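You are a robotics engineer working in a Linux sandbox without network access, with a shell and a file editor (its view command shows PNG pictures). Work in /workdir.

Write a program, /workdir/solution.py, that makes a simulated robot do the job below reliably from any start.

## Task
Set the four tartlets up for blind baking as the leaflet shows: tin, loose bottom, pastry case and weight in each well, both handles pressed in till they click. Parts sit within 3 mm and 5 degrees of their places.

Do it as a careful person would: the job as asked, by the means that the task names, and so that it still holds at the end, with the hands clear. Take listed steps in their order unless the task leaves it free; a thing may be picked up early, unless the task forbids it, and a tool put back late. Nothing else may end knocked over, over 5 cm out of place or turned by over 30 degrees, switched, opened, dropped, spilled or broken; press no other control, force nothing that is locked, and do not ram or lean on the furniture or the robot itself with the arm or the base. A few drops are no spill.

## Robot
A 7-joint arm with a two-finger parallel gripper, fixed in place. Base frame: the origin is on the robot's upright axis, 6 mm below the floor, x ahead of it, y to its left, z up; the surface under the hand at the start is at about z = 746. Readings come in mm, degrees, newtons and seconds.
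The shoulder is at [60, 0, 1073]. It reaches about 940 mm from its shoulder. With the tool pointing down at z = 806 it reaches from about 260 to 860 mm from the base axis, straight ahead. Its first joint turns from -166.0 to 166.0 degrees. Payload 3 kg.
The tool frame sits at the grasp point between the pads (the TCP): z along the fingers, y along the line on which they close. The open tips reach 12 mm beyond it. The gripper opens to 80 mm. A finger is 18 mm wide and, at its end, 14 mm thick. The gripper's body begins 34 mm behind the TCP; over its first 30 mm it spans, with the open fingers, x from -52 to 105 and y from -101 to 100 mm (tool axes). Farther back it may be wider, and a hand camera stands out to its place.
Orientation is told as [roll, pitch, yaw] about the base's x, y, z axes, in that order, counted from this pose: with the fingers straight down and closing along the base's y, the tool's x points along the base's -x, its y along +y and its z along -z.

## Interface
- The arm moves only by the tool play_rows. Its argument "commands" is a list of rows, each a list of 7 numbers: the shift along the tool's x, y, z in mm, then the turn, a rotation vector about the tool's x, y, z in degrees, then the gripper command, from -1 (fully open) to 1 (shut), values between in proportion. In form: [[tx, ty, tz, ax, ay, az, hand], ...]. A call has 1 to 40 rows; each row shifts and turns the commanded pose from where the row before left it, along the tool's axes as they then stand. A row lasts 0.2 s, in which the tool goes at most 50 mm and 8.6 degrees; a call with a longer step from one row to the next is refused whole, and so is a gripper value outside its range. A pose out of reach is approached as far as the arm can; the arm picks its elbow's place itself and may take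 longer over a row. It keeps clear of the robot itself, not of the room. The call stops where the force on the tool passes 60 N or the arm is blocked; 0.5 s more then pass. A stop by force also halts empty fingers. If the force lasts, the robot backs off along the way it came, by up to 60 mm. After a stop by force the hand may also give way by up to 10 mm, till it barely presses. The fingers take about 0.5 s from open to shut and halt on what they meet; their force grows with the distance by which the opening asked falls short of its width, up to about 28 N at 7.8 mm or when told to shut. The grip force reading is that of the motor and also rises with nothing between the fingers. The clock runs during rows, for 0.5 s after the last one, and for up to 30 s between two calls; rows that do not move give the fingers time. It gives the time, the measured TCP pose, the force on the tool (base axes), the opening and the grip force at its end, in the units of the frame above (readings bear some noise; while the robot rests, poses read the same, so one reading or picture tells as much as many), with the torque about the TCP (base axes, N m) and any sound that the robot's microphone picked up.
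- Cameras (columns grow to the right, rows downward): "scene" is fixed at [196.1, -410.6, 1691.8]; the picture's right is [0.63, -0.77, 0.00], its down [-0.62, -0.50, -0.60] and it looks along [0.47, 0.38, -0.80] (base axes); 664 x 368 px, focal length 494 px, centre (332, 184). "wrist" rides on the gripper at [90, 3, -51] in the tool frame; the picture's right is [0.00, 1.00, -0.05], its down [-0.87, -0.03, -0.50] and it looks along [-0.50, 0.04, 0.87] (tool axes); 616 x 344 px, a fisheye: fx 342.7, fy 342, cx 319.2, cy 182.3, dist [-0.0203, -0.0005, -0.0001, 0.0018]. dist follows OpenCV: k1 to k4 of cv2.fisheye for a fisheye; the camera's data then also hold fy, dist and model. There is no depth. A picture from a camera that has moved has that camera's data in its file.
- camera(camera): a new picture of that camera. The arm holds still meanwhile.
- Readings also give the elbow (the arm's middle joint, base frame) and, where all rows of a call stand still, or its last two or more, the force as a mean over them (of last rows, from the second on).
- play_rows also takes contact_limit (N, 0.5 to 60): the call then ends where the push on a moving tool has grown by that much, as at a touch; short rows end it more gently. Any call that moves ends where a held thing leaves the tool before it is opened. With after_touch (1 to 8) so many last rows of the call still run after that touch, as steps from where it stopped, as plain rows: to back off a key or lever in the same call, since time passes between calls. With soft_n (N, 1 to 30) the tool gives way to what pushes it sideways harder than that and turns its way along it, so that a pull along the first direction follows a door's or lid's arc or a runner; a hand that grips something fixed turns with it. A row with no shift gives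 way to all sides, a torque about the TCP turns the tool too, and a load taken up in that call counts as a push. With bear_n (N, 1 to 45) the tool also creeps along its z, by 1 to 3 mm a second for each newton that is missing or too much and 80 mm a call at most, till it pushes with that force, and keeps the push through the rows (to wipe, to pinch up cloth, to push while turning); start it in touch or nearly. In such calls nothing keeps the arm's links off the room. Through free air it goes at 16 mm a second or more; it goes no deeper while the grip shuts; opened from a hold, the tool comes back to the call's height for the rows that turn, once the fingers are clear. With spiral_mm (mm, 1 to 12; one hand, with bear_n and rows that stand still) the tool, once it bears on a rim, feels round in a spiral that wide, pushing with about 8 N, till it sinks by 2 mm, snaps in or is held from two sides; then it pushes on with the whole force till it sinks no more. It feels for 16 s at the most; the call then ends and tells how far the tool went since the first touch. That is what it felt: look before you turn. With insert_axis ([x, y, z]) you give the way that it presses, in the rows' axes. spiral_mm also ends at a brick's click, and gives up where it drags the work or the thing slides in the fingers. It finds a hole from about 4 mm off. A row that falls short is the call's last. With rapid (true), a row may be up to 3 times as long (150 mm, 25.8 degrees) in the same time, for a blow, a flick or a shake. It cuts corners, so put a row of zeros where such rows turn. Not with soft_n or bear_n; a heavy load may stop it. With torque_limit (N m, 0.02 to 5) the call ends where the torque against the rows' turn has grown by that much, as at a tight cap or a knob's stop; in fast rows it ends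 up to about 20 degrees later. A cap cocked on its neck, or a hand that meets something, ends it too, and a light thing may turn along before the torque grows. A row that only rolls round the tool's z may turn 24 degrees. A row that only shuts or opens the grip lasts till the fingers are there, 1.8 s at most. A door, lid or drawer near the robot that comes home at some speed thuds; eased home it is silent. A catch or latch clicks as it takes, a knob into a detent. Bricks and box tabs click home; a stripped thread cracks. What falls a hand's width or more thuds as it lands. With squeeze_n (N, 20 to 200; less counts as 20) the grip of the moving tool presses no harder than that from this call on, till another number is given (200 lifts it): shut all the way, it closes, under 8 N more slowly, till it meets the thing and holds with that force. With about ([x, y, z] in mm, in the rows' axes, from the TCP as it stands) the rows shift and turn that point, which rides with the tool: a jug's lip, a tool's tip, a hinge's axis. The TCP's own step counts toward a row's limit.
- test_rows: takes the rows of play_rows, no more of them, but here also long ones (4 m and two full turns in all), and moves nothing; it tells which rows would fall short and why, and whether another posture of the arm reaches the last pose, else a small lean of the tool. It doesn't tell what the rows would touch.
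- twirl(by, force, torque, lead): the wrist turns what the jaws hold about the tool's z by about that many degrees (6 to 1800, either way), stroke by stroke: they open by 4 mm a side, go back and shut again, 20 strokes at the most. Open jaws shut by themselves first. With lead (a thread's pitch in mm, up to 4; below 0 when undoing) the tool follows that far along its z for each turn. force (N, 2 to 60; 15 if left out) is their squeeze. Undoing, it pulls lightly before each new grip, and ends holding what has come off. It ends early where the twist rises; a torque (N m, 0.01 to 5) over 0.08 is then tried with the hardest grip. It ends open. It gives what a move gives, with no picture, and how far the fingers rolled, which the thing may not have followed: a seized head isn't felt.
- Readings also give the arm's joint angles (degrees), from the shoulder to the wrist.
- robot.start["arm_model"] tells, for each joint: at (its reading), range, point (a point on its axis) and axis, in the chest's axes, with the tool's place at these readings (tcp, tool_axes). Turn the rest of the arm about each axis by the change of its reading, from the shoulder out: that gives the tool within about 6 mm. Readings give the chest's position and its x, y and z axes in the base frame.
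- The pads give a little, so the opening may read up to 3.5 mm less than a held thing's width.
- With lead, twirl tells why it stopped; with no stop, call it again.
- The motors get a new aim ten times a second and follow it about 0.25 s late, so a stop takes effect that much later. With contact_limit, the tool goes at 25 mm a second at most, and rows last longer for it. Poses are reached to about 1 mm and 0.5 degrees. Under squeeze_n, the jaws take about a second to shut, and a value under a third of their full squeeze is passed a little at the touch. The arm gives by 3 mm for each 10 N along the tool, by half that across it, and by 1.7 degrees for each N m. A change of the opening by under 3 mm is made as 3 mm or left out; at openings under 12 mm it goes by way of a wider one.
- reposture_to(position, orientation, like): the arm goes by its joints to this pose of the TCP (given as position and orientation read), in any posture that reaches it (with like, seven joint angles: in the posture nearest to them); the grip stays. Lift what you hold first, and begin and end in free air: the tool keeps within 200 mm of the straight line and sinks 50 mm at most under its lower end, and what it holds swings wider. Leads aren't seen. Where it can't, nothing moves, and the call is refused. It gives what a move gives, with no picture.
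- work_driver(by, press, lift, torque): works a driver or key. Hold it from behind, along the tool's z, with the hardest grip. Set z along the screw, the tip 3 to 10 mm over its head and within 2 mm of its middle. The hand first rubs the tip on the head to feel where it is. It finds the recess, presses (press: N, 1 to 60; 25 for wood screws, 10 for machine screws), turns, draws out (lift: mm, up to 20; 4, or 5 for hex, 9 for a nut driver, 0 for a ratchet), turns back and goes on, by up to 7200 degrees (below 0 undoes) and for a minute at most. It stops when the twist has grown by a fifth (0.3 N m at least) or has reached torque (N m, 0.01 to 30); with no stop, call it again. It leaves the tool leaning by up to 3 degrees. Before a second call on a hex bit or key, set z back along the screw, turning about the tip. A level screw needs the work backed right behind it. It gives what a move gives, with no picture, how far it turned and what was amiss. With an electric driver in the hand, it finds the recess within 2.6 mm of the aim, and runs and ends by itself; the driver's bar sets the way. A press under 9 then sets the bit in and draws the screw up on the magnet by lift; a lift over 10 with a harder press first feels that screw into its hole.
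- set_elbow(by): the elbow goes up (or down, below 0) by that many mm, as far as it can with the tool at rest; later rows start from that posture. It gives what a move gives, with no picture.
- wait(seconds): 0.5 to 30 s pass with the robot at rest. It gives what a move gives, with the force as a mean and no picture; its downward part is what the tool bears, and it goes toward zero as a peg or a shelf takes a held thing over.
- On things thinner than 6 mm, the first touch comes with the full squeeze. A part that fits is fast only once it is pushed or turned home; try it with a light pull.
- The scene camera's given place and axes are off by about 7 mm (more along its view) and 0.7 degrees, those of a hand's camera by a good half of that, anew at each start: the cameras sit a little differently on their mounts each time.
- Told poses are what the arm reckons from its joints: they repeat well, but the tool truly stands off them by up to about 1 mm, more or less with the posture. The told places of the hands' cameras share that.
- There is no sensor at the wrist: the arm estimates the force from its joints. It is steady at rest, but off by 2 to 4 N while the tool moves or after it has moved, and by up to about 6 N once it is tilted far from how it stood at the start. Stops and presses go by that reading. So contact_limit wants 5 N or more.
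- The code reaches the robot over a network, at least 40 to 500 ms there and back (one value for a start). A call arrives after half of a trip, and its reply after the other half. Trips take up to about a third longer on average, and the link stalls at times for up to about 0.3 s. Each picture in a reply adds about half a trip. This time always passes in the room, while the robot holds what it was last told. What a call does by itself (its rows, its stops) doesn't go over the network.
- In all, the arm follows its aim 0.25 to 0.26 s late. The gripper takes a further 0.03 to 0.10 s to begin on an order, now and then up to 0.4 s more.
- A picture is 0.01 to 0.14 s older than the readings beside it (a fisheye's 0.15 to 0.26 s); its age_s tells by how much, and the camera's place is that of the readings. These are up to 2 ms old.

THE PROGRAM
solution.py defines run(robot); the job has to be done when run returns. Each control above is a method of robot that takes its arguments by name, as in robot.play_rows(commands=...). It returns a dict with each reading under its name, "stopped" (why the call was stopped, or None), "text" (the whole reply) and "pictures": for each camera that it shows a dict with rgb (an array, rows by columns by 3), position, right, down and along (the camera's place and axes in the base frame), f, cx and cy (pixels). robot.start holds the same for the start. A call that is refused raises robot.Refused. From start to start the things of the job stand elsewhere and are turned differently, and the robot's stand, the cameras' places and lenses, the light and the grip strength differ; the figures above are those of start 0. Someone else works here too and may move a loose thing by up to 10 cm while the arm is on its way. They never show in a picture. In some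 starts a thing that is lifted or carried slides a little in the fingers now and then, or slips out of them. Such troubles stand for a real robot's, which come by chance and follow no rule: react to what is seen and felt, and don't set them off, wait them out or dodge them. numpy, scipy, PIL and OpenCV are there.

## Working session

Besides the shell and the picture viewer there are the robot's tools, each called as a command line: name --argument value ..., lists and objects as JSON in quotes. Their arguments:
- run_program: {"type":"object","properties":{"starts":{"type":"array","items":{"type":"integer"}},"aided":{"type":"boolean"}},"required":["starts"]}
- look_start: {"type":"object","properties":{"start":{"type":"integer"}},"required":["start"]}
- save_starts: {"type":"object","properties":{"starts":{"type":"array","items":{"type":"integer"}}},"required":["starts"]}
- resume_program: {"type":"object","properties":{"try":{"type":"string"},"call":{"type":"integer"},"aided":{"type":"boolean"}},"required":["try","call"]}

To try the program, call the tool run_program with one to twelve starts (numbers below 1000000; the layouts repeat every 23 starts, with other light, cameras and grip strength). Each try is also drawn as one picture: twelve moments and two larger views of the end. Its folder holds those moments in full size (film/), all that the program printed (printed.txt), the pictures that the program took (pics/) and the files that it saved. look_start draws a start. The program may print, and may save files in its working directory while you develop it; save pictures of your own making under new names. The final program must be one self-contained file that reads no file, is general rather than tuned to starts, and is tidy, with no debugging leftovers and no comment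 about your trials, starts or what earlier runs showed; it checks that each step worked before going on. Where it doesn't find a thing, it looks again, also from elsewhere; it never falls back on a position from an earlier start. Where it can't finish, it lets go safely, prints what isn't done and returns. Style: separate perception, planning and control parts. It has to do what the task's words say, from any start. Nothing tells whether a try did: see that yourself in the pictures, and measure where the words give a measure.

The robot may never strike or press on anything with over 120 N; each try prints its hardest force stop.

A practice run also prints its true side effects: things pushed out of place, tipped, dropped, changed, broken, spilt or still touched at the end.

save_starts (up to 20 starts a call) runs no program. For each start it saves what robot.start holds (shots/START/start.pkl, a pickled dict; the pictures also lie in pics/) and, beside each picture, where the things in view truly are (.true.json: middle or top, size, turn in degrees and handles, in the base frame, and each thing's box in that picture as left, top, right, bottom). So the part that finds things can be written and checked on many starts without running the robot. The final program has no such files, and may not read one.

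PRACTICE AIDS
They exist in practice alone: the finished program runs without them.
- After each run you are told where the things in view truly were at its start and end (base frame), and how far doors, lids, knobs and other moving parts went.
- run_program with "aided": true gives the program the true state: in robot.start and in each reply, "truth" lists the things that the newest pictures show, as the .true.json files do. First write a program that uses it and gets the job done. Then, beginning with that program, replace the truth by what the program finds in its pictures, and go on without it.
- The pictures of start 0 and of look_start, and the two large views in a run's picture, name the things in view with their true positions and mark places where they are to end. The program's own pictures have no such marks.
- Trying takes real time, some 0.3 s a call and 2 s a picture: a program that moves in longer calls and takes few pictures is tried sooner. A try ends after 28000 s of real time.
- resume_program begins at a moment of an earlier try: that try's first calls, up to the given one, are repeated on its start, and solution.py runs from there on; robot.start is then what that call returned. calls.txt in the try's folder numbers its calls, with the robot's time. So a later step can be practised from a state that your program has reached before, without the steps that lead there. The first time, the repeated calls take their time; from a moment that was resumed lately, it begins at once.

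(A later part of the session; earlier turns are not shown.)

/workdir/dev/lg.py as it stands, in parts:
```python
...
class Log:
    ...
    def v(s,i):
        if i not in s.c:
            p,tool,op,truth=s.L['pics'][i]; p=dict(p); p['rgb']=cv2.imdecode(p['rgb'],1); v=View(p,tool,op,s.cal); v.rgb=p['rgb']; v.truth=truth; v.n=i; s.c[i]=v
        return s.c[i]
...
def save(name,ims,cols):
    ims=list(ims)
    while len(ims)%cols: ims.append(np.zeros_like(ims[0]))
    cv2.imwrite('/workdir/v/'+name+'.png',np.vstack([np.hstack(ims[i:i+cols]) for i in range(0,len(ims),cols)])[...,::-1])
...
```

View /workdir/v/a.png

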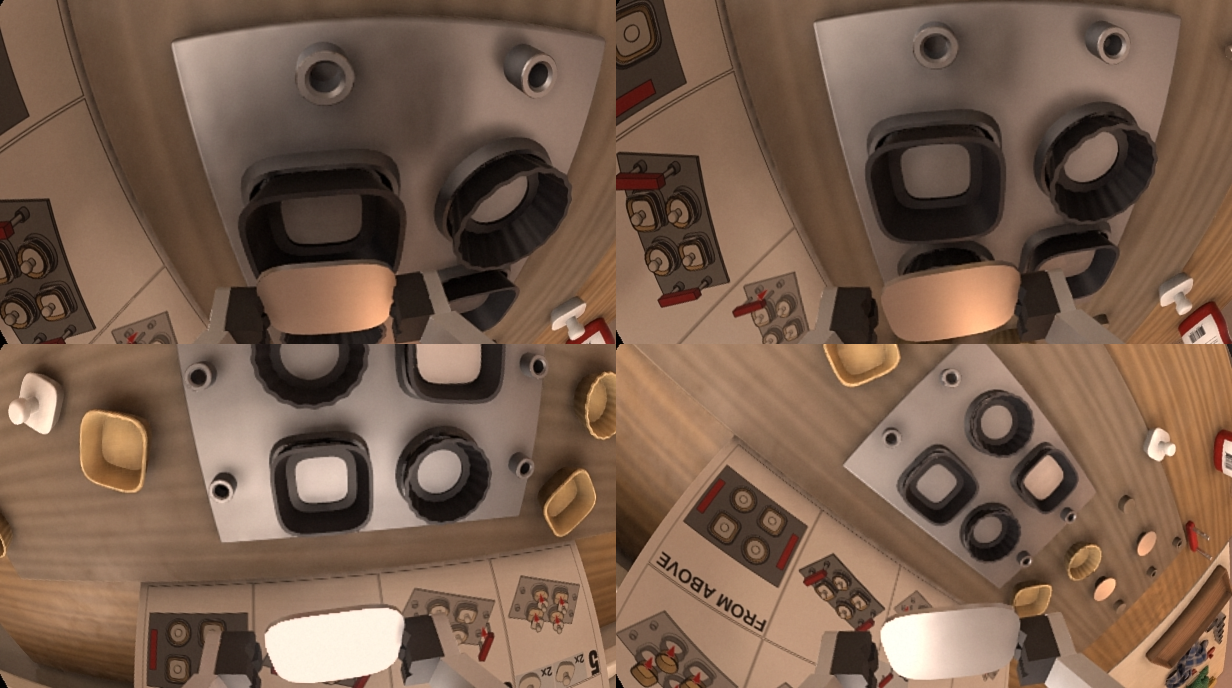

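```bash
cd /workdir/dev; cat > t45.py <<'EOF'
import re,glob,numpy as np,sys
for r in sorted(glob.glob('/workdir/runs/'+sys.argv[1]+'_*')):
    s=open(r+'/out.txt').read(); a,b=s.split('SURVEY')
    f=lambda s:np.array([[*map(int,q.split(',')),int(e)] for q,e in re.findall(r'q\[(.*?)\] el(\d+)',s)])
    a,b=f(a),f(b)
    print(r[-12:],'after row1',a[5,[0,1,2,7]],'row2',a[8,[0,1,2,7]],'| job q3',np.percentile(b[:,2],[0,50,100]).astype(int),'q2min',b[:,1].min(),'el',np.percentile(b[:,7],[50,90,100]).astype(int))
EOF
python3 t45.py '01[67]'; cat > t40.py <<'EOF'
from lg import *
L=Log('017_start146')
g=lambda im:np.uint8(255*(im/255.)**.5)
save('a',[cv2.resize(g(L.v(i).rgb[250:344,350:470]),None,fx=5,fy=5,interpolation=cv2.INTER_CUBIC) for i in (49,54)],2)
EOF
python3 t40.py
```

```text
016_start115 after row1 [25 12 28 24] row2 [-4  4  5  2] | job q3 [-43  -8  17] q2min 8 el [ 21  57 135]
016_start131 after row1 [ -8  12 -46  39] row2 [ 22   2 -22   4] | job q3 [-49  10  60] q2min 8 el [ 31  75 241]
016_start139 after row1 [19  8 34 22] row2 [-10   0   9   1] | job q3 [-14   9  48] q2min 10 el [ 22  59 124]
016_start140 after row1 [ -4  40 -53  71] row2 [ 60  13 -47  41] | job q3 [-37  -9  37] q2min 6 el [25 61 87]
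016_start143 after row1 [  0  22 -60  76] row2 [ 37   5 -40  17] | job q3 [-41   1  38] q2min 9 el [ 32  76 131]
016_start144 after row1 [27  9 27 18] row2 [-2  0  2  1] | job q3 [-27  37  80] q2min 4 el [ 55 132 187]
016_start145 after row1 [20 11 34 27] row2 [-9  2  9  2] | job q3 [-52  -1  51] q2min 3 el [ 16  42 107]
016_start147 after row1 [21 12 33 28] row2 [-8  3  8  2] | job q3 [-44   1  21] q2min -5 el [ 15  55 112]
016_start148 after row1 [-11  15 -47  46] row2 [ 21   0 -22   1] | job q3 [-26   8  51] q2min 9 el [ 24  51 159]
016_start149 after row1 [ -5  42 -53  68] row2 [ 62  14 -49  44] | job q3 [-53 -33  -2] q2min -18 el [ 87 112 157]
016_start151 after row1 [41 11 11  9] row2 [10  0 -9  1] | job q3 [-49 -15  14] q2min 5 el [ 39  71 106]
016_start152 after row1 [33 10 19 15] row2 [ 3  1 -2  1] | job q3 [-23   5  32] q2min 8 el [13 47 77]
017_start142 after row1 [-72 -24 110  93] row2 [-110  -24   96  106] | job q3 [ 81  92 117] q2min -98 el [219 293 344]
017_start144 after row1 [27  9 27 19] row2 [-3  0  2  0] | job q3 [-17  11  53] q2min 6 el [ 34  98 131]
017_start146 after row1 [ 9 14 47 45] row2 [-23   3  23   6] | job q3 [-1 48 78] q2min 8 el [ 69 136 156]
017_start150 after row1 [ -4  11 -51  39] row2 [ 26   0 -26   2] | job q3 [-46   0  30] q2min 9 el [ 12  40 116]
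017_start152 after row1 [33 11 20 15] row2 [ 2  1 -2  1] | job q3 [-34 -11  41] q2min 9 el [ 37  71 150]
017_start153 after row1 [17 12 37 32] row2 [-14   1  14   3] | job q3 [-44  13  37] q2min 7 el [ 44  77 118]
017_start155 after row1 [ -2  38 -51  71] row2 [ 57  14 -42  41] | job q3 [-39  -3  44] q2min -5 el [ 22  85 121]
017_start156 after row1 [ -2  16 -54  55] row2 [ 30   4 -30  10] | job q3 [-43  -3  35] q2min 4 el [19 50 90]
017_start157 after row1 [32 12 21 18] row2 [ 1  2 -1  1] | job q3 [-4 20 43] q2min 13 el [ 42  86 164]
017_start158 after row1 [ 0 20 61 72] row2 [-40   2  41   9] | job q3 [-17  36  65] q2min 2 el [101 179 235]
017_start159 after row1 [-15  12 -39  35] row2 [ 17   3 -17   4] | job q3 [-26  12  51] q2min 5 el [ 30  69 151]
017_start160 after row1 [-20  11 -34  27] row2 [ 9  1 -9  1] | job q3 [-39  15  47] q2min 7 el [ 39  87 148]
```

View /workdir/v/a.png

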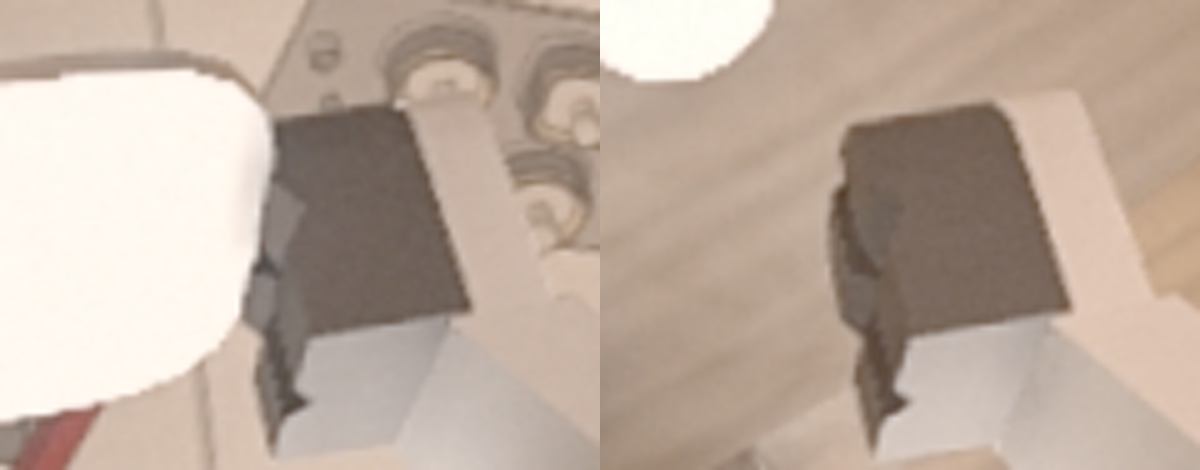

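```bash
cd /workdir && cat dev/resume.py dev/x5.py | head -60; cd dev && python3 resume.py 017_start146 47; grep -n "^\(2[0-9]\|3[0-9]\|4[0-9]\|5[0-9]\) " ../runs/017_start142/calls.txt | tail -14 | tr '\n' ';'
```

```text
# resume.py RUN PIC [STATE_PIC]: writes dev/_state.py (state as of the last plan at or before picture PIC+1) and prints the call number of picture PIC
from lg import *
import base64,zlib
run,pic=sys.argv[1],int(sys.argv[2]); L=Log(run); st=L.at(pic+1)
calls=[int(l.split()[0]) for l in open(glob.glob(f'/workdir/runs/{run}')[0]+'/calls.txt') if 'camera' in l]
grey=st.get('grey'); grey=Finder(L.tray,[L.v(i) for i in range(17,23)]).grey if grey is None else grey
blob=base64.b64encode(zlib.compress(pickle.dumps((st,{k:v for k,v in L.start.items() if k!='truth'},grey)))).decode()
open('_state.py','w').write(f'''
import base64,zlib
_ST,_START,_GREY=pickle.loads(zlib.decompress(base64.b64decode("{blob}")))
class _Proxy:
    def __init__(s,r):
        s.r=r; s.start={{**_START,**r.wait(seconds=0.5)}}; s.start['pictures']=r.camera(camera='wrist')['pictures']
    def __getattr__(s,k): return getattr(s.r,k)
def _restore(b):
    b.arm.calibration.mount=_ST['mount']; b.arm.calibration.zoom=_ST.get('zoom',0); b.tray=Tray(*_ST['tray'],1); b.clutter=_ST['clutter']; b.pedestals=_ST['ped']
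    b.finder=Finder.__new__(Finder); b.finder.tray=b.tray; b.finder.grey=_GREY
    b.parts=[Thing([k for k in KINDS if k.name==n][0],p,q) for n,p,q in _ST['parts']]
    b.tray.board=_ST.get('board',b.tray.pose)
    if 'experiment' in globals(): experiment(_S['job'])
Bench.survey=_restore
_run2=run
def run(robot): _run2(_Proxy(robot))
''')
print('call',calls[pic-1-(len(calls)>=L.n)*0],'state',st['tag'],st['npic'])
def experiment(job):
    arm,b=job.arm,job.bench
    def rows(ws,**k):
        arm.reply=arm.robot.play_rows(commands=[[0]*6+[1-w/40] for w in ws],**k); arm.opening=ws[-1]
        return f"{arm.width}/{arm.reply['grasp_force']}{'!' if arm.reply['stopped'] else ''}"
    cases=sorted([p for p in b.parts if p.kind.family=='case'],key=lambda p:(p.kind.form!='square',level_distance(p.middle,arm.pose[:3,3])))
    S=[([49],200),([49],20),([50],200),([55,52,49],20)]
    for p,(ws,sq) in zip(cases,S):
        plan,_=job.approach(p,[s for s in b.open_slots() if s.kind is p.kind])
        arm.settle(Planner.above(plan.pick,25)); arm.feel(plan.pick); out=[]
        for k in range(10):
            rows([67],squeeze_n=sq); out.append(rows(ws)+'>'+rows([ws[-1] if k%2 else min(ws[-1],arm.width)]))
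        print('X',ws,sq,*out)
        arm.move(Planner.above(plan.pick,30),12); print('X lifted',arm.width,arm.reply['grasp_force']); arm.feel(Planner.above(plan.pick,1)); arm.set_opening(62); arm.move(Planner.above(plan.pick,45))
    raise Setback('experiment over')
call 192 state review 48
46:46 47.3 s play_rows;47:47 48.3 s wait;48:48 48.4 s camera;49:49 49.2 s play_rows;50:50 51.1 s play_rows;51:51 52.1 s wait;52:52 52.2 s camera;53:53 57.6 s play_rows;54:54 58.7 s wait;55:55 58.8 s camera;56:56 61.1 s play_rows;57:57 62.1 s wait;58:58 62.2 s camera;59:59 63.7 s play_rows;
```

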